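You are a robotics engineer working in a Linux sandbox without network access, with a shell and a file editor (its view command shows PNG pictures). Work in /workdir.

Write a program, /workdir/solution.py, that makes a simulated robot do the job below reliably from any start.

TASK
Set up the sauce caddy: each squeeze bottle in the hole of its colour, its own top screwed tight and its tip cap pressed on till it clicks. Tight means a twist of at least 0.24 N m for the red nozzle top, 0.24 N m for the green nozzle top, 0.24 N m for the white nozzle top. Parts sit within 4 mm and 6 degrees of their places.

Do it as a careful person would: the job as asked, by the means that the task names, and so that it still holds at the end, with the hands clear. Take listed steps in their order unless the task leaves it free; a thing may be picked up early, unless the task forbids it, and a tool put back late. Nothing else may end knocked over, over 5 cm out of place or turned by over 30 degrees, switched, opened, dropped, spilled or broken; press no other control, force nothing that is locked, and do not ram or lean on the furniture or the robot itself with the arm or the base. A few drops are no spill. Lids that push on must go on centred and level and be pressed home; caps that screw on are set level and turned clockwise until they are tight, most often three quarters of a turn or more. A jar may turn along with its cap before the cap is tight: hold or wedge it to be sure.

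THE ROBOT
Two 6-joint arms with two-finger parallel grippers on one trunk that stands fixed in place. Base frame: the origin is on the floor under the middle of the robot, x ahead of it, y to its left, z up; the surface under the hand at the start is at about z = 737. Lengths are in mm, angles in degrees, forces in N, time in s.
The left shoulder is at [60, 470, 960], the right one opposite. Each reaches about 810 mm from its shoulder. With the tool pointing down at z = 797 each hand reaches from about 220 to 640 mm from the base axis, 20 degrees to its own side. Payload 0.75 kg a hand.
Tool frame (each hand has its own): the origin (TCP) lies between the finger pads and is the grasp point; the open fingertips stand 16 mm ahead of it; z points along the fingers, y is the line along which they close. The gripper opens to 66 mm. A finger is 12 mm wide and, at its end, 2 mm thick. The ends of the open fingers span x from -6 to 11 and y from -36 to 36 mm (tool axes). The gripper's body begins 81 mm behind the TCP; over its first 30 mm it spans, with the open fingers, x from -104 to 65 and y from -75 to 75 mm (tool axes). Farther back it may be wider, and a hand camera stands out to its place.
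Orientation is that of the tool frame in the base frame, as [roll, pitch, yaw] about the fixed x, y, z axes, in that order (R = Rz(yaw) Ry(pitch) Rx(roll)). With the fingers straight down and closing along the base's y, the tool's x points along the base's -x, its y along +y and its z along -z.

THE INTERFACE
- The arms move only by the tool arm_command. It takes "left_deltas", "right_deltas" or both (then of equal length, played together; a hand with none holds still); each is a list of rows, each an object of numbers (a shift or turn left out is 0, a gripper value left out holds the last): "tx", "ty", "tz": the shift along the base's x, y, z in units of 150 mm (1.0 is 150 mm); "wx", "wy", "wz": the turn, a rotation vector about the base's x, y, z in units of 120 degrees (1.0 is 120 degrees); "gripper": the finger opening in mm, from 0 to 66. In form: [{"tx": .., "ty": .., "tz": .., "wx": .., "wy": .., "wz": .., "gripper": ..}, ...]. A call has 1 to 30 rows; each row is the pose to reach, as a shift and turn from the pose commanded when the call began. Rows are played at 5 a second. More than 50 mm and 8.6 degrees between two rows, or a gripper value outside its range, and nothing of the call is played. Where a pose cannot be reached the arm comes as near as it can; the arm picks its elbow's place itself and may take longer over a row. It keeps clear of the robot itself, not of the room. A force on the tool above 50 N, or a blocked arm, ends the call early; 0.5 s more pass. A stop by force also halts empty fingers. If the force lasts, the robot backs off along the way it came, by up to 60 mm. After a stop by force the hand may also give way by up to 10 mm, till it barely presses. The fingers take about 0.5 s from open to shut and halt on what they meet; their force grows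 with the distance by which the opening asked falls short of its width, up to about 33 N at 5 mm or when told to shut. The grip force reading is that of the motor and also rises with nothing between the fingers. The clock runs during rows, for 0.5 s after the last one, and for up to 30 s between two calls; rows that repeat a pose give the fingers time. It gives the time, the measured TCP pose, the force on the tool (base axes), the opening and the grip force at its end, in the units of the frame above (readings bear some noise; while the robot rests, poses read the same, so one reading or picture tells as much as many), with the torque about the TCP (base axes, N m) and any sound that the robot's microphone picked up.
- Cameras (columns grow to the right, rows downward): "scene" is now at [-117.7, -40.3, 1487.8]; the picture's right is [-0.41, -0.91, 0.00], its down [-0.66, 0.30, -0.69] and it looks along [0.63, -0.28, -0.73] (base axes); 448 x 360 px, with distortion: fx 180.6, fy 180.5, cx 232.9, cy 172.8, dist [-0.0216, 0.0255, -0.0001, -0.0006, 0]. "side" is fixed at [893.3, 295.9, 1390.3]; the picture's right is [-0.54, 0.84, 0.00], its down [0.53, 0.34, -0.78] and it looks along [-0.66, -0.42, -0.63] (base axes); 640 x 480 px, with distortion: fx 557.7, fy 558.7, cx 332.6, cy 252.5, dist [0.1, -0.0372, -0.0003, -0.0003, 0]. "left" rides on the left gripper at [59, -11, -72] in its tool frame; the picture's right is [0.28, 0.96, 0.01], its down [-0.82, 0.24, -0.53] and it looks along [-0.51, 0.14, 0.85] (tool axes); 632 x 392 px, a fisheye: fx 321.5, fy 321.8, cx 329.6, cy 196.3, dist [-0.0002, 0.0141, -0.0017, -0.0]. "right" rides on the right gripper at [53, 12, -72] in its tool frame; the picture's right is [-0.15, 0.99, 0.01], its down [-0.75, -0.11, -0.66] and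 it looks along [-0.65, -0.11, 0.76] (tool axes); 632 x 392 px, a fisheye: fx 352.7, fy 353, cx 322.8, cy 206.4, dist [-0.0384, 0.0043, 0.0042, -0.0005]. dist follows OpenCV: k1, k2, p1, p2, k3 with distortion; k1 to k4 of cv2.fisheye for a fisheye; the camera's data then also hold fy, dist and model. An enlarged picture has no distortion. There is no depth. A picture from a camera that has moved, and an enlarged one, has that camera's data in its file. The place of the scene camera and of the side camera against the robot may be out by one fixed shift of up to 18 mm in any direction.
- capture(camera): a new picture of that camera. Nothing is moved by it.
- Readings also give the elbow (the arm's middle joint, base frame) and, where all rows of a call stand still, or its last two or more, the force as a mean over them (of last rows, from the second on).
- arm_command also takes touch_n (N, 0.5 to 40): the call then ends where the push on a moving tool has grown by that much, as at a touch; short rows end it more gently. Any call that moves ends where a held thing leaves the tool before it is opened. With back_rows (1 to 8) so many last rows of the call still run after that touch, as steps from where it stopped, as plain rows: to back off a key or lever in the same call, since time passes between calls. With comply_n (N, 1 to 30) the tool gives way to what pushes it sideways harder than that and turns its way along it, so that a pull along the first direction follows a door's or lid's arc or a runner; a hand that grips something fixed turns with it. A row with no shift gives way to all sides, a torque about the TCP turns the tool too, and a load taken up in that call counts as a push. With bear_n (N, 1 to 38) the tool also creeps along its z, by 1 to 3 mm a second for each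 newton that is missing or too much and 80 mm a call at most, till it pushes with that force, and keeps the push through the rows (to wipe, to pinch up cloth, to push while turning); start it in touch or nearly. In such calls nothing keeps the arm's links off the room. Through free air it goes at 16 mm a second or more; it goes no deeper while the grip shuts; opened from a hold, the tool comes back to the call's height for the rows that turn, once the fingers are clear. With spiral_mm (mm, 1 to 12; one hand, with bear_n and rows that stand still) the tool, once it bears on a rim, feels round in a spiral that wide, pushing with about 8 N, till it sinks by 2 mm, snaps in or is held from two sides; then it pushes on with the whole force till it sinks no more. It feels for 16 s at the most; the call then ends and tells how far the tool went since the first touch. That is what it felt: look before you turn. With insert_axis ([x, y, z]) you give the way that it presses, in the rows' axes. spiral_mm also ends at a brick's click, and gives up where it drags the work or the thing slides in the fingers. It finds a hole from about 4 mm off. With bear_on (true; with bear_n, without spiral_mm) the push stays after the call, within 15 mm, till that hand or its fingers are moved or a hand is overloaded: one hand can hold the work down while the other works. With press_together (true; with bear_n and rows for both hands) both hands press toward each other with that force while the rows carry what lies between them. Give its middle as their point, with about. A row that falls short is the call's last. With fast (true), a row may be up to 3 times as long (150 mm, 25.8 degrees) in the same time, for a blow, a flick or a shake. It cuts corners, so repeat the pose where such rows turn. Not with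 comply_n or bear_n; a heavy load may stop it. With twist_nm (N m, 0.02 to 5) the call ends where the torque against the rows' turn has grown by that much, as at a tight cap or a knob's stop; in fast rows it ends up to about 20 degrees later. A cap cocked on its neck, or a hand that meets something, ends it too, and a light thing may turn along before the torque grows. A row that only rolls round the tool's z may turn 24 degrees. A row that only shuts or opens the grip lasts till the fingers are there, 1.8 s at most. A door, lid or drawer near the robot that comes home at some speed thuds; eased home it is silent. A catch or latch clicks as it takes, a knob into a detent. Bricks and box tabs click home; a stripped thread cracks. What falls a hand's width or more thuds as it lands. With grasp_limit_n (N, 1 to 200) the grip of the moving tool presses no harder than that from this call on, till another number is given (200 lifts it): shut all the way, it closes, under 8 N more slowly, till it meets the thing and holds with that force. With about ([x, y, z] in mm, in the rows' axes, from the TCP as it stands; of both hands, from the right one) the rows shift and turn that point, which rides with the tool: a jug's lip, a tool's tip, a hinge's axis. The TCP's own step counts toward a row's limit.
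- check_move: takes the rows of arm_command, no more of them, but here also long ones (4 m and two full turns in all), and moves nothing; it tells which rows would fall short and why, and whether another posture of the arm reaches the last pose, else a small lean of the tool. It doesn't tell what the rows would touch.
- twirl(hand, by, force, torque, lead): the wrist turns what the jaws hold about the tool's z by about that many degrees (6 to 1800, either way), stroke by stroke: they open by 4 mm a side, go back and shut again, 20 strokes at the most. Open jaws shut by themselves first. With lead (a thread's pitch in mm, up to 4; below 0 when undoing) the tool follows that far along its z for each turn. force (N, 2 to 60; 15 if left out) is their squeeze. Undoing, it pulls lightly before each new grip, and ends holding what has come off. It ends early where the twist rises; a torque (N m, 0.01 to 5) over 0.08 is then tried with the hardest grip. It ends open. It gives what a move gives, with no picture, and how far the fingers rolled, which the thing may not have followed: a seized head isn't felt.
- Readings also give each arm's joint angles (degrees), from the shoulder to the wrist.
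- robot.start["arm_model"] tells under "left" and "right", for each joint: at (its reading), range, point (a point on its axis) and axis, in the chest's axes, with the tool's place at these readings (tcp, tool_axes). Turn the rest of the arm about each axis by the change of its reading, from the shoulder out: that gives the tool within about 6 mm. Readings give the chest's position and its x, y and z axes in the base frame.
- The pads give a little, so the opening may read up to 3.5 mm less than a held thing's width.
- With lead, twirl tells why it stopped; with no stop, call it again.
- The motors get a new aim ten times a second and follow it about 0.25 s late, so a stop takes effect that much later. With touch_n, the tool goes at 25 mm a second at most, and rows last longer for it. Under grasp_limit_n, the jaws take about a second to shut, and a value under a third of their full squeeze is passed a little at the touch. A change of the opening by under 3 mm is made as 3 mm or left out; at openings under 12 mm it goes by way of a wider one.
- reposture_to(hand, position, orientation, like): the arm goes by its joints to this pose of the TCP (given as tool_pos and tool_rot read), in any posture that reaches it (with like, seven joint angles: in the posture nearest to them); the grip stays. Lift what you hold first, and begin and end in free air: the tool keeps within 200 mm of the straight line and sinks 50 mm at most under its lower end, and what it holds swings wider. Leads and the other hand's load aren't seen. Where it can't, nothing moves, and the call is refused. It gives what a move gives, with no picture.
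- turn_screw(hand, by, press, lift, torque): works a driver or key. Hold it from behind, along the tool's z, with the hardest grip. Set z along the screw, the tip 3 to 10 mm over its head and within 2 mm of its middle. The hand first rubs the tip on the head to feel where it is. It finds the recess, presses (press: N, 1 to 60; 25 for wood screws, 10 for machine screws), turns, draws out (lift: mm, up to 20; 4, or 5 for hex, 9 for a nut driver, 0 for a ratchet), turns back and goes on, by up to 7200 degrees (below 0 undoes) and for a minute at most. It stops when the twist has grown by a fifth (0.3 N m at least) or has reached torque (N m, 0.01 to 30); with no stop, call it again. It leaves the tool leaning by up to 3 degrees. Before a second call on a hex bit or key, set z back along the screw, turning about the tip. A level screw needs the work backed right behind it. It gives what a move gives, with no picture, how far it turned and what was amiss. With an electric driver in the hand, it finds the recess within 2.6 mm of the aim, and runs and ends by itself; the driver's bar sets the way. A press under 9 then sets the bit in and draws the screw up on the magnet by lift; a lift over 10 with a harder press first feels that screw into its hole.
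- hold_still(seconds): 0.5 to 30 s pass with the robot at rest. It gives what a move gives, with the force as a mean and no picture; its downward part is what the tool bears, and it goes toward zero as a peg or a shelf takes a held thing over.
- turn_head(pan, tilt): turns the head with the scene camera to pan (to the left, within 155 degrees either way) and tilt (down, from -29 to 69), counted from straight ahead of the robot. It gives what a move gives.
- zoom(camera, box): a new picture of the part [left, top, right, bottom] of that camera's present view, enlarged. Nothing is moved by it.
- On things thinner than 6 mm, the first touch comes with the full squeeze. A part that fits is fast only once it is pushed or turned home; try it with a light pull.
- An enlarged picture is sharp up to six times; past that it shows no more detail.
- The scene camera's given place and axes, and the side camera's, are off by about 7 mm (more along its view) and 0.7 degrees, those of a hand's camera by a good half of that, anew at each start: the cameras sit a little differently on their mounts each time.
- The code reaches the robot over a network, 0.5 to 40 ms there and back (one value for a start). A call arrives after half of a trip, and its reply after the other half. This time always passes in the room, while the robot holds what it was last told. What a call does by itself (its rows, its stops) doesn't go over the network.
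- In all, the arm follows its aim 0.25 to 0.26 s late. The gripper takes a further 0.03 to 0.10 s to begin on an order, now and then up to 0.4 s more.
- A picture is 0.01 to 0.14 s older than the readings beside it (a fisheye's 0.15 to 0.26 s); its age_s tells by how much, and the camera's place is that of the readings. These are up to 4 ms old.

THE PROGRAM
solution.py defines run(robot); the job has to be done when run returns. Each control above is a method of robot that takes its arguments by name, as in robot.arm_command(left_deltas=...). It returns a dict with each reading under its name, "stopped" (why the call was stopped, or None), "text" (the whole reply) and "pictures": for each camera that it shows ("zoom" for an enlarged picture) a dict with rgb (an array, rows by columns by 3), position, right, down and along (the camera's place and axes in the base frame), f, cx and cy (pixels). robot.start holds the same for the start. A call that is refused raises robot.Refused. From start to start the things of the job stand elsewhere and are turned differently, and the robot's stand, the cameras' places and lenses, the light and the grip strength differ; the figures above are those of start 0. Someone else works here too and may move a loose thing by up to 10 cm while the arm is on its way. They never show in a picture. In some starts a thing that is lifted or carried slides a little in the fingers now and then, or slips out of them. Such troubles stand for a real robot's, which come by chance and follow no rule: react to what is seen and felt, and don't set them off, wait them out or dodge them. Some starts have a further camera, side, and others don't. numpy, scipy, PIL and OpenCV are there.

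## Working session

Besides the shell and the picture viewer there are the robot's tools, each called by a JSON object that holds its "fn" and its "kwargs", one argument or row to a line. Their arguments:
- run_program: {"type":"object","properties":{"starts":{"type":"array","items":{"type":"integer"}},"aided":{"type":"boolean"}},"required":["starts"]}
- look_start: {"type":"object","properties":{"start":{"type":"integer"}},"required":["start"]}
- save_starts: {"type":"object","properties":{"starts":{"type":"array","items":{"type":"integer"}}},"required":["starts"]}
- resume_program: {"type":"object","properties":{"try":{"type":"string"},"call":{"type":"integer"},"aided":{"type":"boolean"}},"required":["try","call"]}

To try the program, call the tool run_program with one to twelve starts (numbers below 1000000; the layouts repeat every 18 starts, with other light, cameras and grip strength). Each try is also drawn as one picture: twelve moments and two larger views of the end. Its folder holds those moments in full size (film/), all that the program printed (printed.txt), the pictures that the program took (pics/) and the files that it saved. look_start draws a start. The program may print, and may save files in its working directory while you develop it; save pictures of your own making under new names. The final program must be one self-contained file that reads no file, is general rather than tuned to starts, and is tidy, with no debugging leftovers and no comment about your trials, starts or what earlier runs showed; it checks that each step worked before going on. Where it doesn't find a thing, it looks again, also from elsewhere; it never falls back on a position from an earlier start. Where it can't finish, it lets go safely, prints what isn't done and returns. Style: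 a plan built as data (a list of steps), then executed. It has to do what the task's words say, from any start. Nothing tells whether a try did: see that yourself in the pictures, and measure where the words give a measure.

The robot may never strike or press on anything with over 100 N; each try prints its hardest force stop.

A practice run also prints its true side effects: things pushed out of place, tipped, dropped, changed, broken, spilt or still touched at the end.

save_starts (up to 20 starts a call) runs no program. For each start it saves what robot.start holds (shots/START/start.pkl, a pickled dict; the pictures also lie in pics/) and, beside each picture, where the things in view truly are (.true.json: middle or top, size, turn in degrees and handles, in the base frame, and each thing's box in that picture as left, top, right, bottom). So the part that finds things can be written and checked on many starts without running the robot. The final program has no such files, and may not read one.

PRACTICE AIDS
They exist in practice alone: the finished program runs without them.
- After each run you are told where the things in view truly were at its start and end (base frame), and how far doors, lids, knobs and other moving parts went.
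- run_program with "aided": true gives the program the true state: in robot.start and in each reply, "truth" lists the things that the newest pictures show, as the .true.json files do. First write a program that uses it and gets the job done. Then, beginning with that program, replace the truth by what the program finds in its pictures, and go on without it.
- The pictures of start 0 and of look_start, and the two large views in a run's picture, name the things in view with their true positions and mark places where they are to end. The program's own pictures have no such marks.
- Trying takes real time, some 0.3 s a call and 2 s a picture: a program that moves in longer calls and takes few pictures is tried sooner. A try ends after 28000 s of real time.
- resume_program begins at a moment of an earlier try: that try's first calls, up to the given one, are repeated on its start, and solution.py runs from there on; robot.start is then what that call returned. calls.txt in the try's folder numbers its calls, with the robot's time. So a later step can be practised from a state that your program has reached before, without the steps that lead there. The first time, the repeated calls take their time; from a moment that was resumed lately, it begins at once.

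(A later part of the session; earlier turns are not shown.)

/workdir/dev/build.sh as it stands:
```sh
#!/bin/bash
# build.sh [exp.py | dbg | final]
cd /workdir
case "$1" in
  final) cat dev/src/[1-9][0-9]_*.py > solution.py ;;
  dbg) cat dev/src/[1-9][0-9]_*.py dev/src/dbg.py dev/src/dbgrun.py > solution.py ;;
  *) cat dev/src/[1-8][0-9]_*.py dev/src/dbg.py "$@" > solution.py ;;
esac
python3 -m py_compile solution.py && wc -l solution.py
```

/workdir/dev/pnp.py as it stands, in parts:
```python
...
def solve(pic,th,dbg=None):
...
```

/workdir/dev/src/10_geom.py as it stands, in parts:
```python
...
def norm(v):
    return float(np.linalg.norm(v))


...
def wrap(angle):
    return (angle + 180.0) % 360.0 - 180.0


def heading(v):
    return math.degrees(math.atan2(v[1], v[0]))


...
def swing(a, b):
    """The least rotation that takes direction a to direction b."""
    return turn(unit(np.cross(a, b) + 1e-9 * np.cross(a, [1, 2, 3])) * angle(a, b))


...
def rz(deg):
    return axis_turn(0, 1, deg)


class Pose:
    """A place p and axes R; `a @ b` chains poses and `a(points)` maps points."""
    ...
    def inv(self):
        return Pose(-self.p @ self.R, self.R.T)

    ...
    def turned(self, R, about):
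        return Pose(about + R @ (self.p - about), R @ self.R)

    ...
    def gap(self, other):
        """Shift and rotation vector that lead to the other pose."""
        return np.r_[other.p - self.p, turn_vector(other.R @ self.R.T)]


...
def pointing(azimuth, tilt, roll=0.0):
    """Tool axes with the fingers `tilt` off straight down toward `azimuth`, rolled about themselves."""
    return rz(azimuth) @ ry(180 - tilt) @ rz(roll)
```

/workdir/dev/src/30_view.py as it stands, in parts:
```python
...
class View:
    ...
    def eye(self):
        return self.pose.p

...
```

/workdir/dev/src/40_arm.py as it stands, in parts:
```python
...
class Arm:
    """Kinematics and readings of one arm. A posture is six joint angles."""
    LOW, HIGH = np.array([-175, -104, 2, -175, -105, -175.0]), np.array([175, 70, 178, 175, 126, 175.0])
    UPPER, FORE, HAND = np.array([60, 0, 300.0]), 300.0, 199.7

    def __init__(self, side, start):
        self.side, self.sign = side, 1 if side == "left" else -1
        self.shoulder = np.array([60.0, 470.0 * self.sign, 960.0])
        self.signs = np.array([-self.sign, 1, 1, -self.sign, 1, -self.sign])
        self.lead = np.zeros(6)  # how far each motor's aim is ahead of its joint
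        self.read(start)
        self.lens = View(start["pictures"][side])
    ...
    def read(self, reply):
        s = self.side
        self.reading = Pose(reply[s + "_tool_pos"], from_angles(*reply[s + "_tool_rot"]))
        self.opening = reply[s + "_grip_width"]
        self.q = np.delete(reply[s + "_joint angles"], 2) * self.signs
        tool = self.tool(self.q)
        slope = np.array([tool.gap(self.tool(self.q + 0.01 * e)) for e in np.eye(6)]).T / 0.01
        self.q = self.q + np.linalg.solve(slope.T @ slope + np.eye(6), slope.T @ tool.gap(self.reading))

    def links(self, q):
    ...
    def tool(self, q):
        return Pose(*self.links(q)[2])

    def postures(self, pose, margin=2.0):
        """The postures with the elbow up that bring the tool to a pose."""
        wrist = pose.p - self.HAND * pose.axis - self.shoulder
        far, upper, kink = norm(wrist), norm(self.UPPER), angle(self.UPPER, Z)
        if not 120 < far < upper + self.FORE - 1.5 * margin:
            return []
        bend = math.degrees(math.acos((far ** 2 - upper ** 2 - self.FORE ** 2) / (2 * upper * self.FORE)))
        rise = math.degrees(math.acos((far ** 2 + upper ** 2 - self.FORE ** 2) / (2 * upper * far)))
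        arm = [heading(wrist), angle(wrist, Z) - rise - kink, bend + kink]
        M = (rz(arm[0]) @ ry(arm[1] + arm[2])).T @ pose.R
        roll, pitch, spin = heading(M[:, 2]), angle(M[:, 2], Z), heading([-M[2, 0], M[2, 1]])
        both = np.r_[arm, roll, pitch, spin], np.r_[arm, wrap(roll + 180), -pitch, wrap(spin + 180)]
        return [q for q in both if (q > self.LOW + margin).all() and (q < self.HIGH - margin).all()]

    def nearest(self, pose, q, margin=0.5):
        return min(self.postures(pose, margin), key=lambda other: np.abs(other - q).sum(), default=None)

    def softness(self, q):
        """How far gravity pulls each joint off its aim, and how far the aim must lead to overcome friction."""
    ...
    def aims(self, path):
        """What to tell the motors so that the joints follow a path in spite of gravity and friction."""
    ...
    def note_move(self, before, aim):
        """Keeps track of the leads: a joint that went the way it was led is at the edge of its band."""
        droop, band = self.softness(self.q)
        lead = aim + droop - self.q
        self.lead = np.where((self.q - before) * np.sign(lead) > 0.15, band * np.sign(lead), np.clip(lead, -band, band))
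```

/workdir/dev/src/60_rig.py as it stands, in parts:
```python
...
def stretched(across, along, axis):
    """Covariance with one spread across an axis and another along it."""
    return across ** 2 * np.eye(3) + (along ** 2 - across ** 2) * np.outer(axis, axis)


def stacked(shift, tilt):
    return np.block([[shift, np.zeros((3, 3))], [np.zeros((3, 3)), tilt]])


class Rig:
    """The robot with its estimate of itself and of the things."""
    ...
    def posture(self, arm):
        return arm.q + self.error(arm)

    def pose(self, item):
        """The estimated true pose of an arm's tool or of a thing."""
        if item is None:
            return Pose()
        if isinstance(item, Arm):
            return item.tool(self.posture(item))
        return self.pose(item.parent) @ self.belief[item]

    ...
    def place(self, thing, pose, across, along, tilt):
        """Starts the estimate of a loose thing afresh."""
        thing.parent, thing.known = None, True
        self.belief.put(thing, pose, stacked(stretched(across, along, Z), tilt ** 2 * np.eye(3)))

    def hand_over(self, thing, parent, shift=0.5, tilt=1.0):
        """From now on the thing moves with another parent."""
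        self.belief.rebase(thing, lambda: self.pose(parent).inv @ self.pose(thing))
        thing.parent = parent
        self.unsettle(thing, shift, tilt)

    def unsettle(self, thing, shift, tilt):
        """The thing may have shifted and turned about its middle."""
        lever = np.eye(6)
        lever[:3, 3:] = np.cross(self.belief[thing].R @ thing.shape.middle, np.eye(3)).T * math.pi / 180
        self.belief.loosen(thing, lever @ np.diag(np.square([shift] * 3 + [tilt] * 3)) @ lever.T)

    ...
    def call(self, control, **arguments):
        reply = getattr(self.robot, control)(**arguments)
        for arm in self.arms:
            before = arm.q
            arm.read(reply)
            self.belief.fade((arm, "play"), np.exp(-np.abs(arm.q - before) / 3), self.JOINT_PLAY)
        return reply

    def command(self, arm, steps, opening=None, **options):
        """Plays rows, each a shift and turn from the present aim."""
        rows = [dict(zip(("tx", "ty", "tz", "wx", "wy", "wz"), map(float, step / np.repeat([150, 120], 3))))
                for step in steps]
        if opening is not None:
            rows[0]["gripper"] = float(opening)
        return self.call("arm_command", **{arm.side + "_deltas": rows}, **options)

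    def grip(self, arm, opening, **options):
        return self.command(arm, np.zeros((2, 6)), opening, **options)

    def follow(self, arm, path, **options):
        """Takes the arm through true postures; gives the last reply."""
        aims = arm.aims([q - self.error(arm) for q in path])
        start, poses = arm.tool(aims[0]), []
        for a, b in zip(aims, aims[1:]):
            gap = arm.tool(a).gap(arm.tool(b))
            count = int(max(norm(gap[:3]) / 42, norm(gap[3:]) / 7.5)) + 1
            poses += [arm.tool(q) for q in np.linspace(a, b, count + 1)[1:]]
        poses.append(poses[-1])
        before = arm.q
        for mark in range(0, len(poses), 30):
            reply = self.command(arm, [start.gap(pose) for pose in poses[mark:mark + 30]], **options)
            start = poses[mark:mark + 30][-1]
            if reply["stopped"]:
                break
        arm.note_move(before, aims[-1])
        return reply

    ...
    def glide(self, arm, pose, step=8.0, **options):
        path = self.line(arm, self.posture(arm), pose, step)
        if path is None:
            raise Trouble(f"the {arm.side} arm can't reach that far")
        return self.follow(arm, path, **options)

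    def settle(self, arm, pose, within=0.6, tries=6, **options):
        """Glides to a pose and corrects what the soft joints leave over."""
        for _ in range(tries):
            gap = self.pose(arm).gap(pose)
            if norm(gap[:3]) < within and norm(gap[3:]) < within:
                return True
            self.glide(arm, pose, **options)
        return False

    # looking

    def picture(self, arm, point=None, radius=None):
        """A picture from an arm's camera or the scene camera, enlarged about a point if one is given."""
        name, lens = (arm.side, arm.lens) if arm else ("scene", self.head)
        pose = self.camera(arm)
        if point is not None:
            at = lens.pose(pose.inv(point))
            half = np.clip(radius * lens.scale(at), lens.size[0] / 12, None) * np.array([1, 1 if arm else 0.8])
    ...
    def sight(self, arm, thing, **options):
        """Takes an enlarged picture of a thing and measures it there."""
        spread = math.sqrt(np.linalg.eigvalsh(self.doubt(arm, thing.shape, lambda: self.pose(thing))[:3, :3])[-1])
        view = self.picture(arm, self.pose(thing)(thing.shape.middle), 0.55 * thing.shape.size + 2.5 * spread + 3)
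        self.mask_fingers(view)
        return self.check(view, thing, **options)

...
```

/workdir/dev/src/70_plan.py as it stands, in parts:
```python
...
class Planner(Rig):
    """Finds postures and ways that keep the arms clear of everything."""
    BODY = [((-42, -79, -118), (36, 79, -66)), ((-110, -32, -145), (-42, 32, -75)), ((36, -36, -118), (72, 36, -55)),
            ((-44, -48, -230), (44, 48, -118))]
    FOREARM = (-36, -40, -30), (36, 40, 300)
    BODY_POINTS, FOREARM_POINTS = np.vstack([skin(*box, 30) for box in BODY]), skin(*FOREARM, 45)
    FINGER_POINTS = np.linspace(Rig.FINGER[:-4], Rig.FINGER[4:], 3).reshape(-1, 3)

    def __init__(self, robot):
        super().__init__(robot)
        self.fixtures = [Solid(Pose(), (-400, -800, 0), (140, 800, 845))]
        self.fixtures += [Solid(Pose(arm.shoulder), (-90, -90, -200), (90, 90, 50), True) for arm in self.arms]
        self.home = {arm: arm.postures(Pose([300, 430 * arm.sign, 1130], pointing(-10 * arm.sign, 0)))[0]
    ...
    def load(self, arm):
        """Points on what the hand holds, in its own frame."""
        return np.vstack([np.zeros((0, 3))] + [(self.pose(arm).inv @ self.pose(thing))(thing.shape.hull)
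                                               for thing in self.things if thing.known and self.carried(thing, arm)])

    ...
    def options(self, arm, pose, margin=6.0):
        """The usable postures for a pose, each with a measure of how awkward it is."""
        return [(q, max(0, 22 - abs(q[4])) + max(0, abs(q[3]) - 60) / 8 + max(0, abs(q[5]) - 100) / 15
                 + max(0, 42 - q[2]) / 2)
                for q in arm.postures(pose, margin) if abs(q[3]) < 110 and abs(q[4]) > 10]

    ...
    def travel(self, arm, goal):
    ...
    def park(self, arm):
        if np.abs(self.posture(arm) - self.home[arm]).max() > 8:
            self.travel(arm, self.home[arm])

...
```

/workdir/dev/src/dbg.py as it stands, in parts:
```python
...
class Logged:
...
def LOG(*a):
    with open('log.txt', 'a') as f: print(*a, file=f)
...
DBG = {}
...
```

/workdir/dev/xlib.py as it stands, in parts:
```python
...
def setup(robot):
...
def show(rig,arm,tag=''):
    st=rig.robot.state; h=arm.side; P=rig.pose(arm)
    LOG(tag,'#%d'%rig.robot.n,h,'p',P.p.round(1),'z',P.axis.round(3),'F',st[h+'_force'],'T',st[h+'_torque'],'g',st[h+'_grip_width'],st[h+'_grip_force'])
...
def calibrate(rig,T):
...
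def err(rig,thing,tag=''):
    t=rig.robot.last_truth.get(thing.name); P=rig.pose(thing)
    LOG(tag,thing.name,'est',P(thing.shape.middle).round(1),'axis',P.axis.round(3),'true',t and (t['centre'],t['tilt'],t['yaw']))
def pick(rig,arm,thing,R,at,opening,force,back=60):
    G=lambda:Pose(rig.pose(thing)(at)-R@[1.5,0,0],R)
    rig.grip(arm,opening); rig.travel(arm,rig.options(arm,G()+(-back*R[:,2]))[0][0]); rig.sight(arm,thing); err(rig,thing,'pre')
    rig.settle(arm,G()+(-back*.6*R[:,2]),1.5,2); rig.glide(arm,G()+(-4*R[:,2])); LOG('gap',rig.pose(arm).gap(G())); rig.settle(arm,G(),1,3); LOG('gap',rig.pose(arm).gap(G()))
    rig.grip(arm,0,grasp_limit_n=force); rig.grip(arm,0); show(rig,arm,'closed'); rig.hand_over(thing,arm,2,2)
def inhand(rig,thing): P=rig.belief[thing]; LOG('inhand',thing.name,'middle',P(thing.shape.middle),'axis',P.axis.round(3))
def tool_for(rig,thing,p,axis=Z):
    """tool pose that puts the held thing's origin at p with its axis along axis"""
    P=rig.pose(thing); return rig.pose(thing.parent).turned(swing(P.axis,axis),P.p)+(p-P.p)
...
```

View /workdir/dev/m.png

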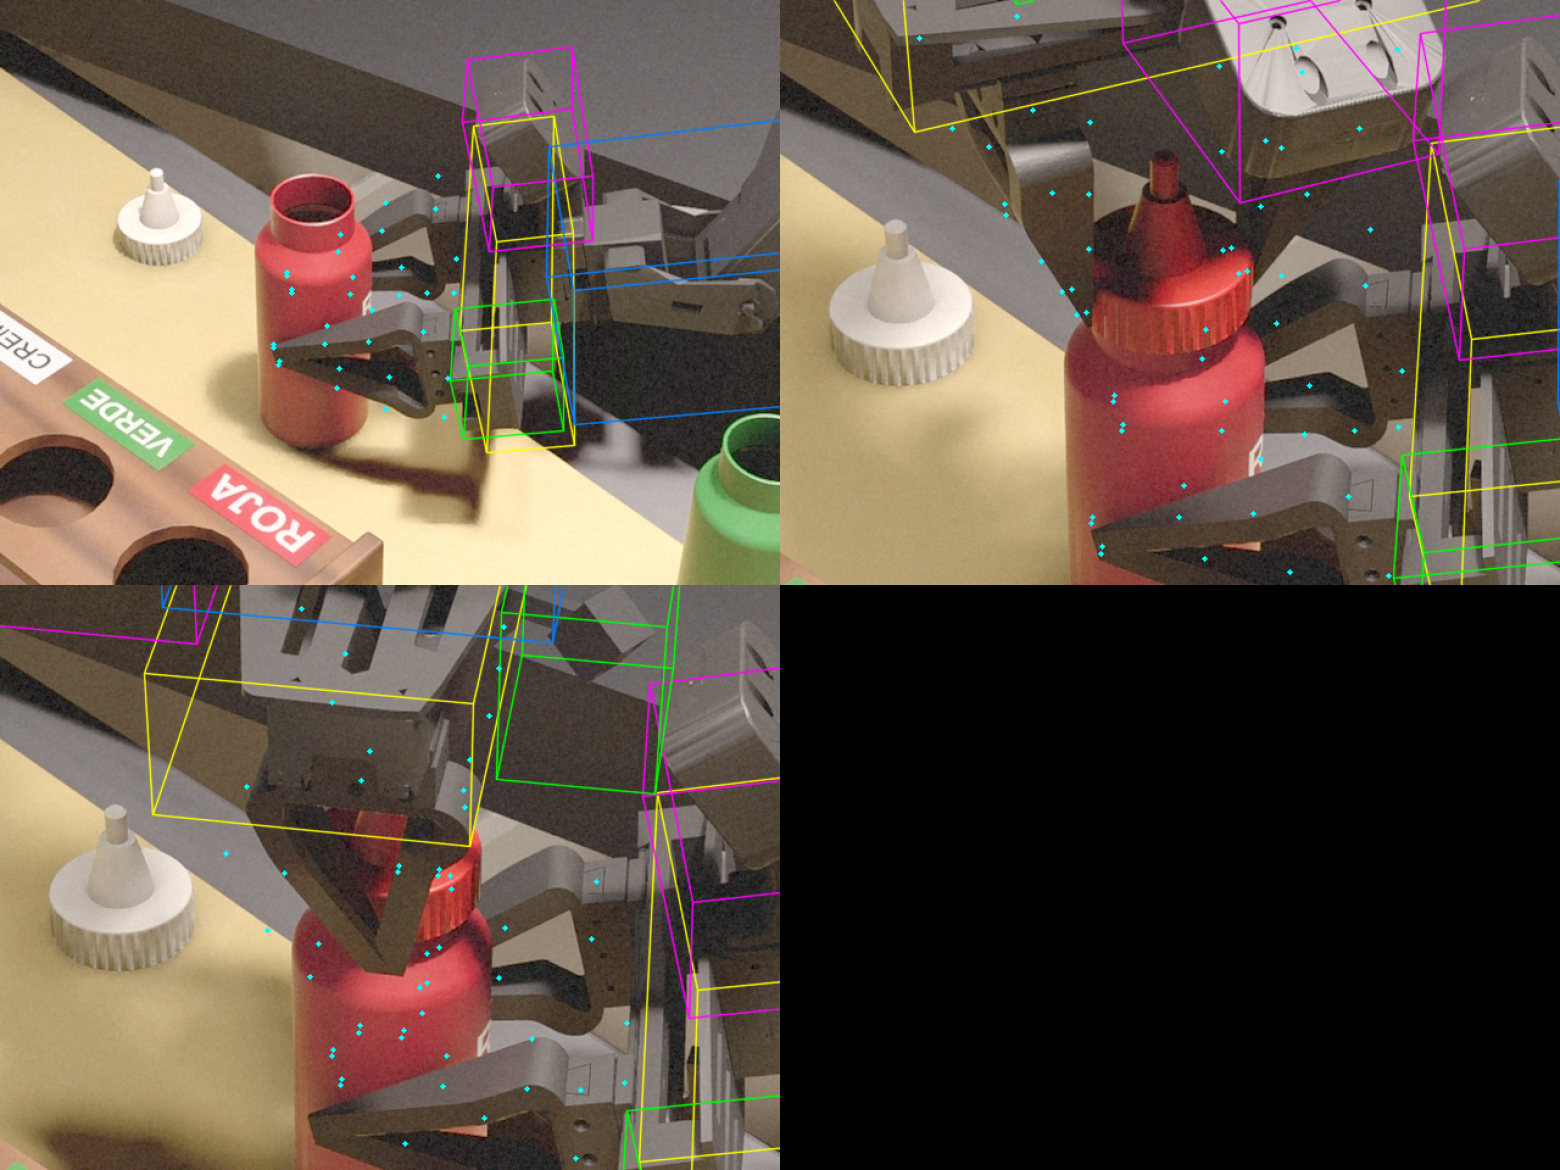

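```bash
cd /workdir && python3 - <<'EOF'
p='dev/src/70_plan.py'; s=open(p).read()
a=s.index('    BODY = ['); b=s.index('    FOREARM =')
s=s[:a]+'''    BODY = [((-42, -76, -120), (32, 76, -78)), ((-112, -24, -138), (-42, 24, -92)), ((32, -26, -110), (68, 26, -60)),
            ((-44, -48, -230), (44, 48, -120))]
'''+s[b:]
open(p,'w').write(s)
p='dev/src/40_arm.py'; s=open(p).read()
s=s.replace('''        tool = self.tool(self.q)
        slope = np.array([tool.gap(self.tool(self.q + 0.01 * e)) for e in np.eye(6)]).T / 0.01
        self.q = self.q + np.linalg.solve(slope.T @ slope + np.eye(6), slope.T @ tool.gap(self.reading))
''','''        slope, miss = self.slope(self.q), self.tool(self.q).gap(self.reading)
        self.q = self.q + np.linalg.solve(slope.T @ slope + np.eye(6), slope.T @ miss)
''')
s=s.replace('''    def postures(self, pose''','''    def slope(self, q, point=(0, 0, 0)):
        """How a point of the tool shifts and turns with each joint."""
        here = self.tool(q) @ Pose(point)
        return np.array([here.gap(self.tool(q + 0.01 * e) @ Pose(point)) for e in np.eye(6)]).T / 0.01

    def postures(self, pose''')
s=s.replace('''    UPPER, FORE, HAND''','''    SCATTER = np.array([0.04, 0.15, 0.14, 0.06, 0.09, 0.1])  # of where a joint stops
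    UPPER, FORE, HAND''')
open(p,'w').write(s)
p='dev/src/60_rig.py'; s=open(p).read()
a=s.index('    def settle('); b=s.index('    # looking')
s=s[:a]+'''    def settle(self, arm, pose, across, along, tilt, axis=None, point=(0, 0, 0), tries=6):
        """Brings a point of the tool to within some slack of its goal, moving only the joints that help."""
        axis = pose.axis if axis is None else axis
        weigh = stacked(stretched(across ** -0.5, along ** -0.5, axis), stretched(tilt ** -0.5, 0.6, axis))
        while True:
            q = self.posture(arm)
            miss = weigh @ (arm.tool(q) @ Pose(point)).gap(pose @ Pose(point))
            if norm(miss) < 1 or not tries:
                return norm(miss)
            plans, tries, slope = [], tries - 1, weigh @ arm.slope(q, point)
            for used in list(product((0, 1), repeat=6))[1:]:
                step = np.linalg.solve((slope * used).T @ (slope * used) + 0.02 * np.eye(6), (slope * used).T @ miss)
                step = np.where(np.abs(step) > arm.SCATTER, step, 0)
                plans.append((norm(slope @ step - miss) ** 2 + norm(slope * (step != 0) * arm.SCATTER) ** 2
                              + 99 * (not step.any()), step))
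            self.follow(arm, [q + min(plans, key=lambda plan: plan[0])[1]])

    def relax(self, arm, opening=None, **options):
        """Takes the leads off, so that friction holds the joints where they are; may work the fingers too."""
        aim = arm.aim
        arm.lead = np.zeros(6)
        return self.command(arm, [arm.tool(aim).gap(arm.tool(arm.aim))] * 2, opening, **options)

'''+s[b:]
s=s.replace('''            if reply["stopped"]:
                break
        arm.note_move(before, aims[-1])''','''            if reply["stopped"]:
                arm.lead = arm.softness(arm.q)[0]
                return reply
        arm.note_move(before, aims[-1])''')
open(p,'w').write(s)
p='dev/src/dbg.py'; s=open(p).read()
s+='''
_settle=Rig.settle
def settle(s,arm,pose,across,along,tilt,axis=None,point=(0,0,0),tries=6):
    n0=s.robot.n; g0=(s.pose(arm)@Pose(point)).gap(pose@Pose(point)); r=_settle(s,arm,pose,across,along,tilt,axis,point,tries)
    LOG('    settle',arm.side,(across,along,tilt),g0[:3].round(1),'->',(s.pose(arm)@Pose(point)).gap(pose@Pose(point)).round(1),'in',s.robot.n-n0,'miss %.1f'%r); return r
Rig.settle=settle
import io, base64, zlib, copy
def _ids(): return {id(v):k for k,v in globals().items() if isinstance(v,(Lathe,Caddy)) or (isinstance(v,type) and v.__module__==Pose.__module__)}
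def dump(rig,*more):
    ids=_ids()
    class Pk(pickle.Pickler):
        def persistent_id(s,o): return 'robot' if isinstance(o,Logged) else 'none' if isinstance(o,np.ndarray) and o.size>60000 else ids.get(id(o))
    b=io.BytesIO(); Pk(b).dump((rig,rig.robot.n,rig.robot.truth,DBG.get('k',0))+more); open('ck_%d.txt'%rig.robot.n,'w').write('CK=%r\\n'%base64.b64encode(zlib.compress(b.getvalue())))
    LOG('checkpoint',rig.robot.n)
def restore(robot):
    rb=Logged(robot)
    class Up(pickle.Unpickler):
        def persistent_load(s,k): return rb if k=='robot' else None if k=='none' else globals()[k]
    rig,rb.n,rb.truth,DBG['k'],*more=Up(io.BytesIO(zlib.decompress(base64.b64decode(CK)))).load(); return (rig,*more)
'''
open(p,'w').write(s)
p='dev/xlib.py'; s=open(p).read()
a=s.index('def pick('); b=s.index('def inhand')
s=s[:a]+'''def pick(rig,arm,thing,R,at,opening,force,back=60,dx=1.5):
    G=lambda:Pose(rig.pose(thing)(at)-R@[dx,0,0],R)
    rig.grip(arm,opening); rig.travel(arm,rig.options(arm,G()+(-back*R[:,2]))[0][0]); rig.sight(arm,thing); err(rig,thing,'pre')
    rig.glide(arm,G()+(-3*R[:,2])); rig.settle(arm,G(),.8,1.5,1)
    rig.relax(arm); rig.grip(arm,0,grasp_limit_n=force); show(rig,arm,'closed'); rig.hand_over(thing,arm,2,2)
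'''+s[b:]
open(p,'w').write(s)
EOF
cat > dev/e9.py <<'EOF'
def roll(rig,arm,deg,step=15,**kw):
    z=arm.tool(arm.aim).axis; n=int(math.ceil(abs(deg)/step)); before=arm.q[5]
    r=rig.command(arm,[np.r_[0,0,0,z*deg*min((i+1)/n,1)] for i in range(n+1)],**kw)
    if r['stopped']: arm.lead=arm.softness(arm.q)[0]
    return r,arm.q[5]-before
def run(robot):
    rig,T=setup(robot); L,Rr=rig.arms; calibrate(rig,T); bot,top,cap=[T['red',k] for k in('bottle','top','cap')]
    z0=rig.pose(bot).p[2]; W=np.array([335,-70,z0])
    pick(rig,Rr,top,pointing(heading(rig.pose(top).p-Rr.shoulder),0),[0,0,18],62,15,60,0)
    rig.glide(Rr,rig.pose(Rr)+[0,0,60],step=15); rig.sight(Rr,top); inhand(rig,top); err(rig,top,'lifted'); rig.park(Rr)
    R=pointing(heading(rig.pose(bot).p-L.shoulder),40)
    pick(rig,L,bot,R,[0,0,95],66,15,70); rig.sight(L,bot); inhand(rig,bot)
    rig.glide(L,rig.pose(L)+[0,0,90],step=15); P=tool_for(rig,bot,W+[0,0,90]); P=P.turned(rz(heading(W-L.shoulder)-heading(P.axis)),W)
    rig.travel(L,L.nearest(P,rig.posture(L))); rig.sight(L,bot); inhand(rig,bot); err(rig,bot,'carried')
    rig.glide(L,tool_for(rig,bot,W+[0,0,8]),step=15); rig.glide(L,tool_for(rig,bot,W-[0,0,3]),step=4); show(rig,L,'down'); rig.hand_over(bot,None,1,1); rig.relax(L,66); rig.glide(L,rig.pose(L)+(-70*rig.pose(L).axis),step=15)
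    rig.place(bot,Pose(rig.pose(bot).p),2,2,.5); rig.sight(L,bot); err(rig,bot,'placed')
    R=pointing(heading(W-L.shoulder),78)
    pick(rig,L,bot,R,[0,0,75],66,20,70); rig.sight(L,bot); inhand(rig,bot); err(rig,bot,'held')
    neck=lambda h:rig.pose(bot)([0,0,132+h])
    az=heading(W-Rr.shoulder); q=rig.options(Rr,Pose(neck(80),pointing(az,0)))[0][0]; q[5]=-60; rig.travel(Rr,q); rig.sight(Rr,bot); rig.sight(Rr,top); inhand(rig,top); err(rig,bot,'above')
    rig.glide(Rr,tool_for(rig,top,neck(8),rig.pose(bot).axis),step=12); rig.sight(Rr,bot); rig.sight(Rr,top)
    rel=lambda:(rig.pose(bot).inv@rig.pose(top))
    rig.settle(Rr,tool_for(rig,top,neck(3),rig.pose(bot).axis),.6,2,1); LOG('rel',rel().p,rel().axis.round(3)); dump(rig,T)
    for h in(-4,-8):
        rig.settle(Rr,tool_for(rig,top,neck(h),rig.pose(bot).axis),.6,1.5,1,tries=1); LOG('h',h,'rel',rel().p,rel().axis.round(3)); show(rig,Rr)
    for k in range(9):
        r,d=roll(rig,Rr,120,twist_nm=.3); show(rig,Rr,'rolled %.0f'%d); err(rig,top); err(rig,bot)
        if k==0: rig.hand_over(top,bot,1,1)
        rig.relax(Rr,60); roll(rig,Rr,-60-Rr.q[5],22); rig.unsettle(bot,1,1); rig.unsettle(top,1,1); rig.sight(Rr,top); rig.sight(Rr,bot); LOG('rel',rel().p,rel().axis.round(3))
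        if k>=8: break
        P=rig.pose(top); G=Pose(P([0,0,17]),swing(rig.pose(Rr).axis,-Z)@rig.pose(Rr).R); rig.settle(Rr,G,.5,1.5,.8); rig.relax(Rr); rig.grip(Rr,0,grasp_limit_n=30); dump(rig,T)
EOF
dev/build.sh dev/xlib.py dev/e9.py
```

```text
1150 solution.py
```

{"fn": "run_program", "kwargs": {
  "starts": [0],
  "aided": true
}}

```text
start 0: the program ran to its end; ended at 250 s after 185 calls; force stops 0; side effects: sauce red is still touched; picture: runs/014_start0/film.png
truly, at the start (base frame, mm): wooden sauce caddy middle [468.0, -115.0, 780.0], turned -99.0 degrees; red squeeze bottle middle [530.0, 109.0, 813.0], turned -104.0 degrees; green squeeze bottle middle [370.0, 162.0, 813.0], turned -96.0 degrees; white squeeze bottle middle [612.0, 82.0, 813.0], turned 138.0 degrees; red nozzle top middle [350.0, -72.0, 770.0], turned -143.0 degrees; red tip cap middle [408.0, -294.0, 754.0], turned 54.0 degrees; green nozzle top middle [391.0, -493.0, 770.0], turned -129.0 degrees; green tip cap middle [321.0, -468.0, 754.0], turned 103.0 degrees; white nozzle top middle [266.0, -218.0, 770.0], turned 95.0 degrees; white tip cap middle [297.0, -342.0, 754.0], turned 141.0 degrees; yellow drying board middle [415.0, -99.0, 742.0], turned -104.0 degrees; sauce caddy leaflet middle [680.0, -240.0, 869.0], turned -104.0 degrees
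truly, at the end (base frame, mm): wooden sauce caddy middle [468.0, -115.0, 780.0], turned -99.0 degrees; red squeeze bottle middle [316.0, -46.0, 821.0], turned 108.0 degrees; green squeeze bottle middle [370.0, 162.0, 813.0], turned -96.0 degrees; white squeeze bottle middle [612.0, 82.0, 813.0], turned 138.0 degrees; red nozzle top middle [314.0, -51.0, 898.0], turned -22.0 degrees; green nozzle top middle [391.0, -493.0, 770.0], turned -129.0 degrees; green tip cap middle [322.0, -468.0, 753.0], turned 16.0 degrees; white nozzle top middle [266.0, -218.0, 770.0], turned 95.0 degrees; white tip cap middle [298.0, -341.0, 753.0], turned 52.0 degrees; yellow drying board middle [415.0, -99.0, 742.0], turned -104.0 degrees; sauce caddy leaflet middle [680.0, -240.0, 869.0], turned -104.0 degrees
```

```bash
cd /workdir; cut -c1-190 runs/014_start0/log.txt | tail -n +11 | grep -v '^inhand'
```

```text
    v009 #30 right red nozzle top ok 0.74 n202 s1.8 moved [ 2.3  1.3  3.   0.5  0.4 -0.1] d146 0.1s
pre red nozzle top est [351.7 -71.2 771.4] axis [ 0.01 -0.01  1.  ] true ([350.0, -72.0, 770.0], 0, -143.0)
    settle right (0.8, 1.5, 1) [ 1.9 -0.4 -4.5] -> [ 0.2  1.1  2.1 -0.4 -0.   0. ] in 6 miss 2.1
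closed #39 right p [349.3 -72.  763.3] z [-0.    0.01 -1.  ] F [6.1, 9.2, 1.8] T [-0.18, 0.27, -0.01] g 44.7 12.8
    v010 #41 right red nozzle top ok 0.68 n152 s0.7 moved [-1.5 -0.  -0.1 -0.2 -0.2 -2.9] d95 0.2s
lifted red nozzle top est [351.4 -74.2 829.3] axis [0.   0.01 1.  ] true ([350.0, -73.0, 828.0], 1, -143.0)
    v011 #45 left red squeeze bottle ok 0.80 n218 s1.1 moved [ 1.9 -1.6 -0.7 -0.4  0.3  0.1] d175 0.1s
pre red squeeze bottle est [531.6 108.  812.6] axis [0. 0. 1.] true ([530.0, 109.0, 813.0], 0, -104.0)
    settle left (0.8, 1.5, 1) [ 3.6 -0.  -1.1] -> [ 0.   0.2 -0.2  0.4  0.3 -0. ] in 5 miss 0.6
closed #53 left p [534.1 106.1 844.5] z [ 0.52 -0.41 -0.75] F [0.1, -0.4, -0.4] T [0.03, 0.01, -0.04] g 51.9 13.1
    v012 #54 left red squeeze bottle ok 0.82 n97 s0.6 moved [-1.1  0.1  0.8 -0.2 -0.1  0. ] d103 0.1s
    v013 #57 left red squeeze bottle ok 0.79 n112 s0.9 moved [ 0.  -0.1  0.2  0.2  0.1  0. ] d103 0.1s
carried red squeeze bottle est [333.1 -70.5 900.8] axis [ 0.   -0.01  1.  ] true ([332.0, -71.0, 902.0], 1, -131.0)
down #59 left p [337.3 -74.  843.3] z [ 0.29 -0.59 -0.75] F [-0.3, -1.4, 5.4] T [0.33, 0.17, -0.04] g 51.9 12.9
    v014 #62 left red squeeze bottle ok 0.81 n211 s1.1 moved [ 0.   1.  -0.9  0.2  0.6  0.1] d169 0.1s
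placed red squeeze bottle est [335.9 -70.7 811.9] axis [ 0.01 -0.    1.  ] true ([334.0, -71.0, 813.0], 0, -131.0)
    v015 #65 left red squeeze bottle ok 0.83 n152 s1.1 moved [ 1.1  0.4 -0.8 -0.1  0.1  0.3] d159 0.1s
pre red squeeze bottle est [335.9 -70.6 811.7] axis [ 0.01 -0.    1.  ] true ([334.0, -71.0, 813.0], 0, -131.0)
    settle left (0.8, 1.5, 1) [ 2.6 -4.2  0.1] -> [ 0.4 -0.1 -0.3 -0.7 -0.4 -0. ] in 1 miss 1.0
closed #69 left p [336.5 -70.1 822.4] z [ 0.45 -0.87 -0.22] F [-0.9, 0.8, -0.1] T [-0.18, -0.1, -0.02] g 50.7 18.5
    v016 #70 left red squeeze bottle ok 0.84 n69 s0.5 moved [-0.1  0.9 -0.  -0.2 -0.1 -1.4] d92 0.1s
held red squeeze bottle est [335.8 -69.7 811.7] axis [0. 0. 1.] true ([334.0, -71.0, 813.0], 0, -129.0)
    v017 #72 right red squeeze bottle ok 0.79 n180 s2.0 moved [-0.7 -1.3  2.1  0.5  0.3  3.7] d231 0.1s
    v018 #73 right red nozzle top ok 0.68 n151 s1.4 moved [-0.2 -0.2  0.1 -0.3  0.1 -0. ] d95 0.1s
above red squeeze bottle est [335.8 -70.1 812.5] axis [ 0.01 -0.    1.  ] true ([334.0, -70.0, 813.0], 0, -129.0)
    v019 #75 right red squeeze bottle ok 0.82 n100 s1.5 moved [-0.3 -0.4  1.4  0.3  0.   3.7] d177 0.1s
    v020 #76 right red nozzle top FAIL 0.67 n151 s7.3 moved [-0.7  0.6  0.5 -0.2  0.   0. ] d95 0.1s
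    settle right (0.6, 2, 1) [ 1.3  0.1 -3.5] -> [-0.4 -0.   1.2  0.2  0.  -0.1] in 1 miss 1.0
rel [  0.43  -0.04 133.78] [-0.  0.  1.]
checkpoint 77
    settle right (0.6, 1.5, 1) [-0.5  0.  -5.8] -> [-1.  -0.8 -4.4  0.   0.1 -0.1] in 1 miss 3.6
h -4 rel [  0.77   0.71 132.51] [-0.  0.  1.]
 #78 right p [337.6 -70.8 894.8] z [-0.01  0.01 -1.  ] F [1.8, 1.6, 10.7] T [-0.44, 0.21, 0.04] g 44.1 14.4
    settle right (0.6, 1.5, 1) [-0.8 -0.7 -8.5] -> [-0.1 -0.5  1.   0.7 -0.6  0.3] in 1 miss 1.4
h -8 rel [  0.14   0.38 123.15] [0.01 0.01 1.  ]
 #79 right p [336.9 -71.  885.3] z [-0.02 -0.   -1.  ] F [-4.8, -6.2, 5.1] T [0.1, -0.22, 0.02] g 44.1 14.4
rolled 119 #80 right p [336.1 -69.1 883.8] z [-0.02  0.01 -1.  ] F [0.7, 0.6, 5.4] T [-0.11, 0.01, 0.08] g 43.8 14.6
 red nozzle top est [337.4 -69.3 891.8] axis [ 0.03 -0.    1.  ] true ([335.0, -69.0, 894.0], 1, 150.0)
 red squeeze bottle est [336.5 -69.9 812.6] axis [ 0.01 -0.    1.  ] true ([334.0, -69.0, 813.0], 1, -129.0)
    v021 #83 right red nozzle top ok 0.65 n177 s2.0 moved [ 0.2 -0.4  3.3 -0.8 -0.9 -2.9] d90 0.2s
    v022 #84 right red squeeze bottle ok 0.74 n88 s1.3 moved [-0.3  0.8 -1.5  0.1  0.5 -3.7] d160 0.1s
rel [ -0.01  -0.08 124.6 ] [0.   0.01 1.  ]
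    settle right (0.5, 1.5, 0.8) [1.7 0.7 7.7] -> [-1.1 -0.6  0.4 -0.6  0.4 -0.2] in 6 miss 2.6
checkpoint 92
rolled 120 #93 right p [337.7 -70.7 887.8] z [ 0.01  0.   -1.  ] F [1.7, 1.5, 0.0] T [0.09, 0.13, -0.02] g 44.4 32.9
 red nozzle top est [338.1 -69.7 895.9] axis [0.01 0.01 1.  ] true ([337.0, -71.0, 894.0], 2, 30.0)
 red squeeze bottle est [337.6 -69.3 813.8] axis [ 0.01 -0.01  1.  ] true ([335.0, -69.0, 814.0], 2, -128.0)
    v023 #96 right red nozzle top ok 0.73 n190 s1.7 moved [ 1.1 -2.1 -1.1  1.9  1.  -3.4] d95 0.2s
    v024 #97 right red squeeze bottle ok 0.78 n86 s1.7 moved [-0.3  1.5 -0.9  0.8  0.2 -4.1] d169 0.1s
rel [  0.24  -0.51 124.54] [0.01 0.01 1.  ]
    settle right (0.5, 1.5, 0.8) [ 2.1 -2.1 -1.9] -> [-0.4 -0.   0.4 -0.1 -0.4 -0.1] in 6 miss 1.0
checkpoint 105
rolled 120 #106 right p [335.7 -69.8 888. ] z [-0.01  0.   -1.  ] F [-3.6, -0.9, 0.5] T [-0.04, 0.45, 0.05] g 43.5 32.4
 red nozzle top est [338.5 -72.7 895.7] axis [ 0.02 -0.03  1.  ] true ([335.0, -70.0, 893.0], 1, -89.0)
 red squeeze bottle est [337.2 -69.2 813.7] axis [ 0.01 -0.04  1.  ] true ([335.0, -69.0, 815.0], 1, -128.0)
    v025 #109 right red nozzle top ok 0.66 n188 s1.2 moved [-1.   1.4 -1.1 -0.8 -0.7  2.7] d96 0.2s
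    v026 #110 right red squeeze bottle ok 0.81 n88 s0.7 moved [-0.1 -0.   0.2 -0.4 -0.   3.2] d167 0.1s
rel [  0.27  -0.64 123.83] [0.   0.01 1.  ]
    settle right (0.5, 1.5, 0.8) [-1.1  0.6 -0.1] -> [ 0.6 -0.  -0.5  0.3 -0.7 -0.1] in 6 miss 1.5
checkpoint 118
rolled 120 #119 right p [335.6 -69.8 890.9] z [-0.01 -0.01 -1.  ] F [-6.5, -5.8, 0.0] T [0.16, 0.01, 0.05] g 44.4 32.3
 red nozzle top est [337.1 -72.  897.6] axis [ 0.01 -0.    1.  ] true ([333.0, -69.0, 895.0], 1, 151.0)
 red squeeze bottle est [336.  -70.4 816.3] axis [ 0.01 -0.01  1.  ] true ([334.0, -70.0, 818.0], 1, -128.0)
    v027 #122 right red nozzle top ok 0.70 n188 s1.3 moved [-1.1  2.1 -0.9 -0.9 -0.7 -2.9] d98 0.2s
    v028 #123 right red squeeze bottle ok 0.82 n88 s1.4 moved [ 0.1 -0.6  1.6 -0.4 -0.1  3.5] d167 0.1s
rel [  0.16  -0.18 122.52] [0.   0.01 1.  ]
    settle right (0.5, 1.5, 0.8) [-2.1 -0.7 -3.6] -> [ 0.2  0.1  0.5  0.3 -0.4 -0.1] in 6 miss 0.8
checkpoint 131
  #132 arm_command stopped in row 7 (right hand): the torque grew by the amount asked; the commanded pose is now the measured one ['stopped in row 7 (right hand): the torque grew by the amou
rolled 88 #132 right p [331.5 -64.  892.9] z [-0.  0. -1.] F [-1.9, -0.2, 1.8] T [0.01, 0.21, -0.19] g 44.4 33.3
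 red nozzle top est [334.1 -71.  898. ] axis [-0.    0.01  1.  ] true ([329.0, -64.0, 898.0], 1, 65.0)
 red squeeze bottle est [334.3 -71.6 818. ] axis [-0.01  0.01  1.  ] true ([328.0, -63.0, 821.0], 1, -160.0)
    v029 #135 right red nozzle top ok 0.72 n174 s4.0 moved [-2.7  5.8  0.9  1.2  1.2  3.7] d99 0.2s
    v030 #136 right red squeeze bottle FAIL 0.84 n88 s6.3 moved [-3.   5.3  1.9  2.   1.5 -5. ] d169 0.1s
rel [ -1.38   2.24 122.95] [ 0.02 -0.02  1.  ]
    settle right (0.5, 1.5, 0.8) [-2.  -1.4 -6.2] -> [ 0.2 -0.3  0.3  0.6 -0.2 -0.2] in 6 miss 1.1
checkpoint 144
  #145 arm_command stopped in row 3 (right hand): the torque grew by the amount asked; the commanded pose is now the measured one ['stopped in row 3 (right hand): the torque grew by the amou
rolled 26 #145 right p [325.9 -61.3 892.6] z [-0.   -0.01 -1.  ] F [0.9, 2.4, 0.8] T [-0.24, 0.16, -0.22] g 43.8 33.3
 red nozzle top est [330.6 -66.5 898.7] axis [ 0.01 -0.    1.  ] true ([324.0, -59.0, 898.0], 3, 39.0)
 red squeeze bottle est [332.3 -69.8 818.3] axis [-0.01  0.02  1.  ] true ([324.0, -56.0, 821.0], 3, 176.0)
    v031 #148 right red nozzle top ok 0.73 n173 s4.7 moved [-4.3  6.   0.8  2.3 -0.2 -7.6] d95 0.2s
    v032 #149 right red squeeze bottle FAIL 0.85 n88 s8.5 moved [-5.1 10.1  2.   4.3  2.1 -5.7] d165 0.1s
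rel [ -2.86   5.36 123.5 ] [ 0.03 -0.06  1.  ]
    settle right (0.5, 1.5, 0.8) [-0.6  0.8  0.3] -> [-0.8 -0.3 -1.5  0.2  0.   0.4] in 6 miss 2.0
checkpoint 157
  #158 arm_command stopped in row 3 (right hand): the torque grew by the amount asked; the commanded pose is now the measured one ['stopped in row 3 (right hand): the torque grew by the amou
rolled 29 #158 right p [321.8 -57.1 895.2] z [-0. -0. -1.] F [-2.2, -1.8, -0.2] T [-0.02, 0.11, -0.21] g 44.1 32.6
 red nozzle top est [324.6 -61.9 899.4] axis [-0.01 -0.04  1.  ] true ([320.0, -55.0, 898.0], 4, 11.0)
 red squeeze bottle est [329.9 -67.5 818.7] axis [-0.04  0.02  1.  ] true ([321.0, -51.0, 821.0], 4, 149.0)
    v033 #161 right red nozzle top ok 0.72 n176 s3.3 moved [-2.4  4.8 -0.   1.1  0.2  7.5] d98 0.2s
    v034 #162 right red squeeze bottle FAIL 0.52 n89 s8.0 moved [-3.8 10.8 -0.   1.2 -1.4  2.7] d169 0.1s
rel [ -4.06   7.62 123.73] [ 0.05 -0.09  0.99]
    settle right (0.5, 1.5, 0.8) [-1.6  0.7 -3.5] -> [ 0.  -0.2 -0.6  0.4 -0.2 -0.4] in 3 miss 0.8
checkpoint 167
  #168 arm_command stopped in row 3 (right hand): the torque grew by the amount asked; the commanded pose is now the measured one ['stopped in row 3 (right hand): the torque grew by the amou
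rolled 24 #168 right p [319.4 -55.2 893.5] z [-0.01 -0.01 -1.  ] F [-0.3, -0.8, -0.5] T [-0.21, -0.04, -0.21] g 44.1 32.7
 red nozzle top est [321.1 -58.4 899.3] axis [-0.01 -0.06  1.  ] true ([317.0, -53.0, 898.0], 4, -12.0)
 red squeeze bottle est [328.3 -66.4 818.7] axis [-0.06  0.03  1.  ] true ([319.0, -49.0, 821.0], 4, 125.0)
    v035 #171 right red nozzle top ok 0.72 n175 s1.7 moved [-1.3  3.2 -0.3 -0.4 -0.5  3.3] d96 0.2s
    v036 #172 right red squeeze bottle FAIL 0.52 n88 s8.1 moved [-4.3 12.5 -0.8  1.9 -1.2 -1.4] d168 0.2s
rel [ -4.47   8.69 123.79] [ 0.05 -0.1   0.99]
    settle right (0.5, 1.5, 0.8) [ 0.6 -1.5 -2.8] -> [ 0.3 -0.9  1.2  0.4 -0.7  0.2] in 6 miss 2.3
checkpoint 180
  #181 arm_command stopped in row 3 (right hand): the torque grew by the amount asked; the commanded pose is now the measured one ['stopped in row 3 (right hand): the torque grew by the amou
rolled 11 #181 right p [317.  -52.  891.5] z [-0.01 -0.   -1.  ] F [-4.0, -2.5, -0.1] T [0.09, -0.26, -0.21] g 44.1 33.0
 red nozzle top est [319.1 -55.8 898.9] axis [-0.02 -0.06  1.  ] true ([314.0, -51.0, 898.0], 4, -22.0)
 red squeeze bottle est [327.3 -65.7 818.5] axis [-0.06  0.04  1.  ] true ([316.0, -45.0, 821.0], 4, 109.0)
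    v037 #184 right red nozzle top ok 0.72 n173 s2.3 moved [-2.7  3.1  0.2  0.3 -0.2  3.7] d94 0.2s
    v038 #185 right red squeeze bottle FAIL 0.48 n82 s8.1 moved [-4.6 10.8 -2.1 -2.2 -1.6 -0.9] d165 0.1s
rel [ -5.55  10.02 124.19] [ 0.06 -0.11  0.99]
```

```bash
cd /workdir && cat > dev/e10.py <<'EOF'
def roll(rig,arm,deg,step=15,wait=1,**kw):
    z=arm.tool(arm.aim).axis; n=int(math.ceil(abs(deg)/step)); before=arm.q[5]
    r=rig.command(arm,[np.r_[0,0,0,z*deg*min((i+1)/n,1)] for i in range(n+wait)],**kw)
    if r['stopped']: arm.lead=arm.softness(arm.q)[0]
    return r,arm.q[5]-before
def run(robot):
    rig,T=restore(robot); L,Rr=rig.arms; bot,top,cap=[T['red',k] for k in('bottle','top','cap')]
    def st(tag,r):
        t=rig.robot.truth; a,b=t['red nozzle top'],t['red squeeze bottle']
        LOG(tag,'q5 %.1f'%Rr.q[5],'Tz',r['right_torque'][2],'F',r['right_force'],'L',r['left_torque'][2],r['left_grip_width'],r['left_grip_force'],'top',a['yaw'],'bot',b['yaw'],b['centre'],b['tilt'],'rel',wrap(a['yaw']-b['yaw']),[k for k in r if 'mean' in k or 'sound' in k])
    st('a',roll(rig,Rr,30,wait=3)[0])
    for k in range(14): st('s',roll(rig,Rr,3,wait=3)[0])
    st('hold',rig.call('hold_still',seconds=1))
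    st('hard',rig.grip(L,0,grasp_limit_n=200))
    for k in range(8): st('h',roll(rig,Rr,3,wait=3)[0])
    for k in range(10): st('back',roll(rig,Rr,-2,wait=3)[0])
EOF
dev/build.sh dev/xlib.py runs/014_start0/ck_131.txt dev/e10.py
```

```text
1136 solution.py
```

{"fn": "resume_program", "kwargs": {
  "try": "014_start0",
  "call": 131,
  "aided": true
}}

```text
start 0: the program ran to its end; ended at 247 s after 35 calls; force stops 0; side effects: sauce red is still touched; sauce red top is still touched; picture: runs/015_start0/film.png
truly, at the start (base frame, mm): wooden sauce caddy middle [468.0, -115.0, 780.0], turned -99.0 degrees; red squeeze bottle middle [530.0, 109.0, 813.0], turned -104.0 degrees; green squeeze bottle middle [370.0, 162.0, 813.0], turned -96.0 degrees; white squeeze bottle middle [612.0, 82.0, 813.0], turned 138.0 degrees; red nozzle top middle [350.0, -72.0, 770.0], turned -143.0 degrees; red tip cap middle [408.0, -294.0, 754.0], turned 54.0 degrees; green nozzle top middle [391.0, -493.0, 770.0], turned -129.0 degrees; green tip cap middle [321.0, -468.0, 754.0], turned 103.0 degrees; white nozzle top middle [266.0, -218.0, 770.0], turned 95.0 degrees; white tip cap middle [297.0, -342.0, 754.0], turned 141.0 degrees; yellow drying board middle [415.0, -99.0, 742.0], turned -104.0 degrees; sauce caddy leaflet middle [680.0, -240.0, 869.0], turned -104.0 degrees
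truly, at the end (base frame, mm): wooden sauce caddy middle [468.0, -115.0, 780.0], turned -99.0 degrees; red squeeze bottle middle [330.0, -64.0, 819.0], turned -145.0 degrees; green squeeze bottle middle [370.0, 162.0, 813.0], turned -96.0 degrees; white squeeze bottle middle [612.0, 82.0, 813.0], turned 138.0 degrees; red nozzle top middle [331.0, -64.0, 896.0], turned 87.0 degrees; red tip cap middle [409.0, -295.0, 753.0], turned -33.0 degrees; green nozzle top middle [391.0, -493.0, 770.0], turned -129.0 degrees; green tip cap middle [322.0, -468.0, 753.0], turned 16.0 degrees; white nozzle top middle [266.0, -218.0, 770.0], turned 95.0 degrees; white tip cap middle [298.0, -341.0, 753.0], turned 52.0 degrees; yellow drying board middle [415.0, -99.0, 742.0], turned -104.0 degrees; sauce caddy leaflet middle [680.0, -240.0, 869.0], turned -104.0 degrees
```

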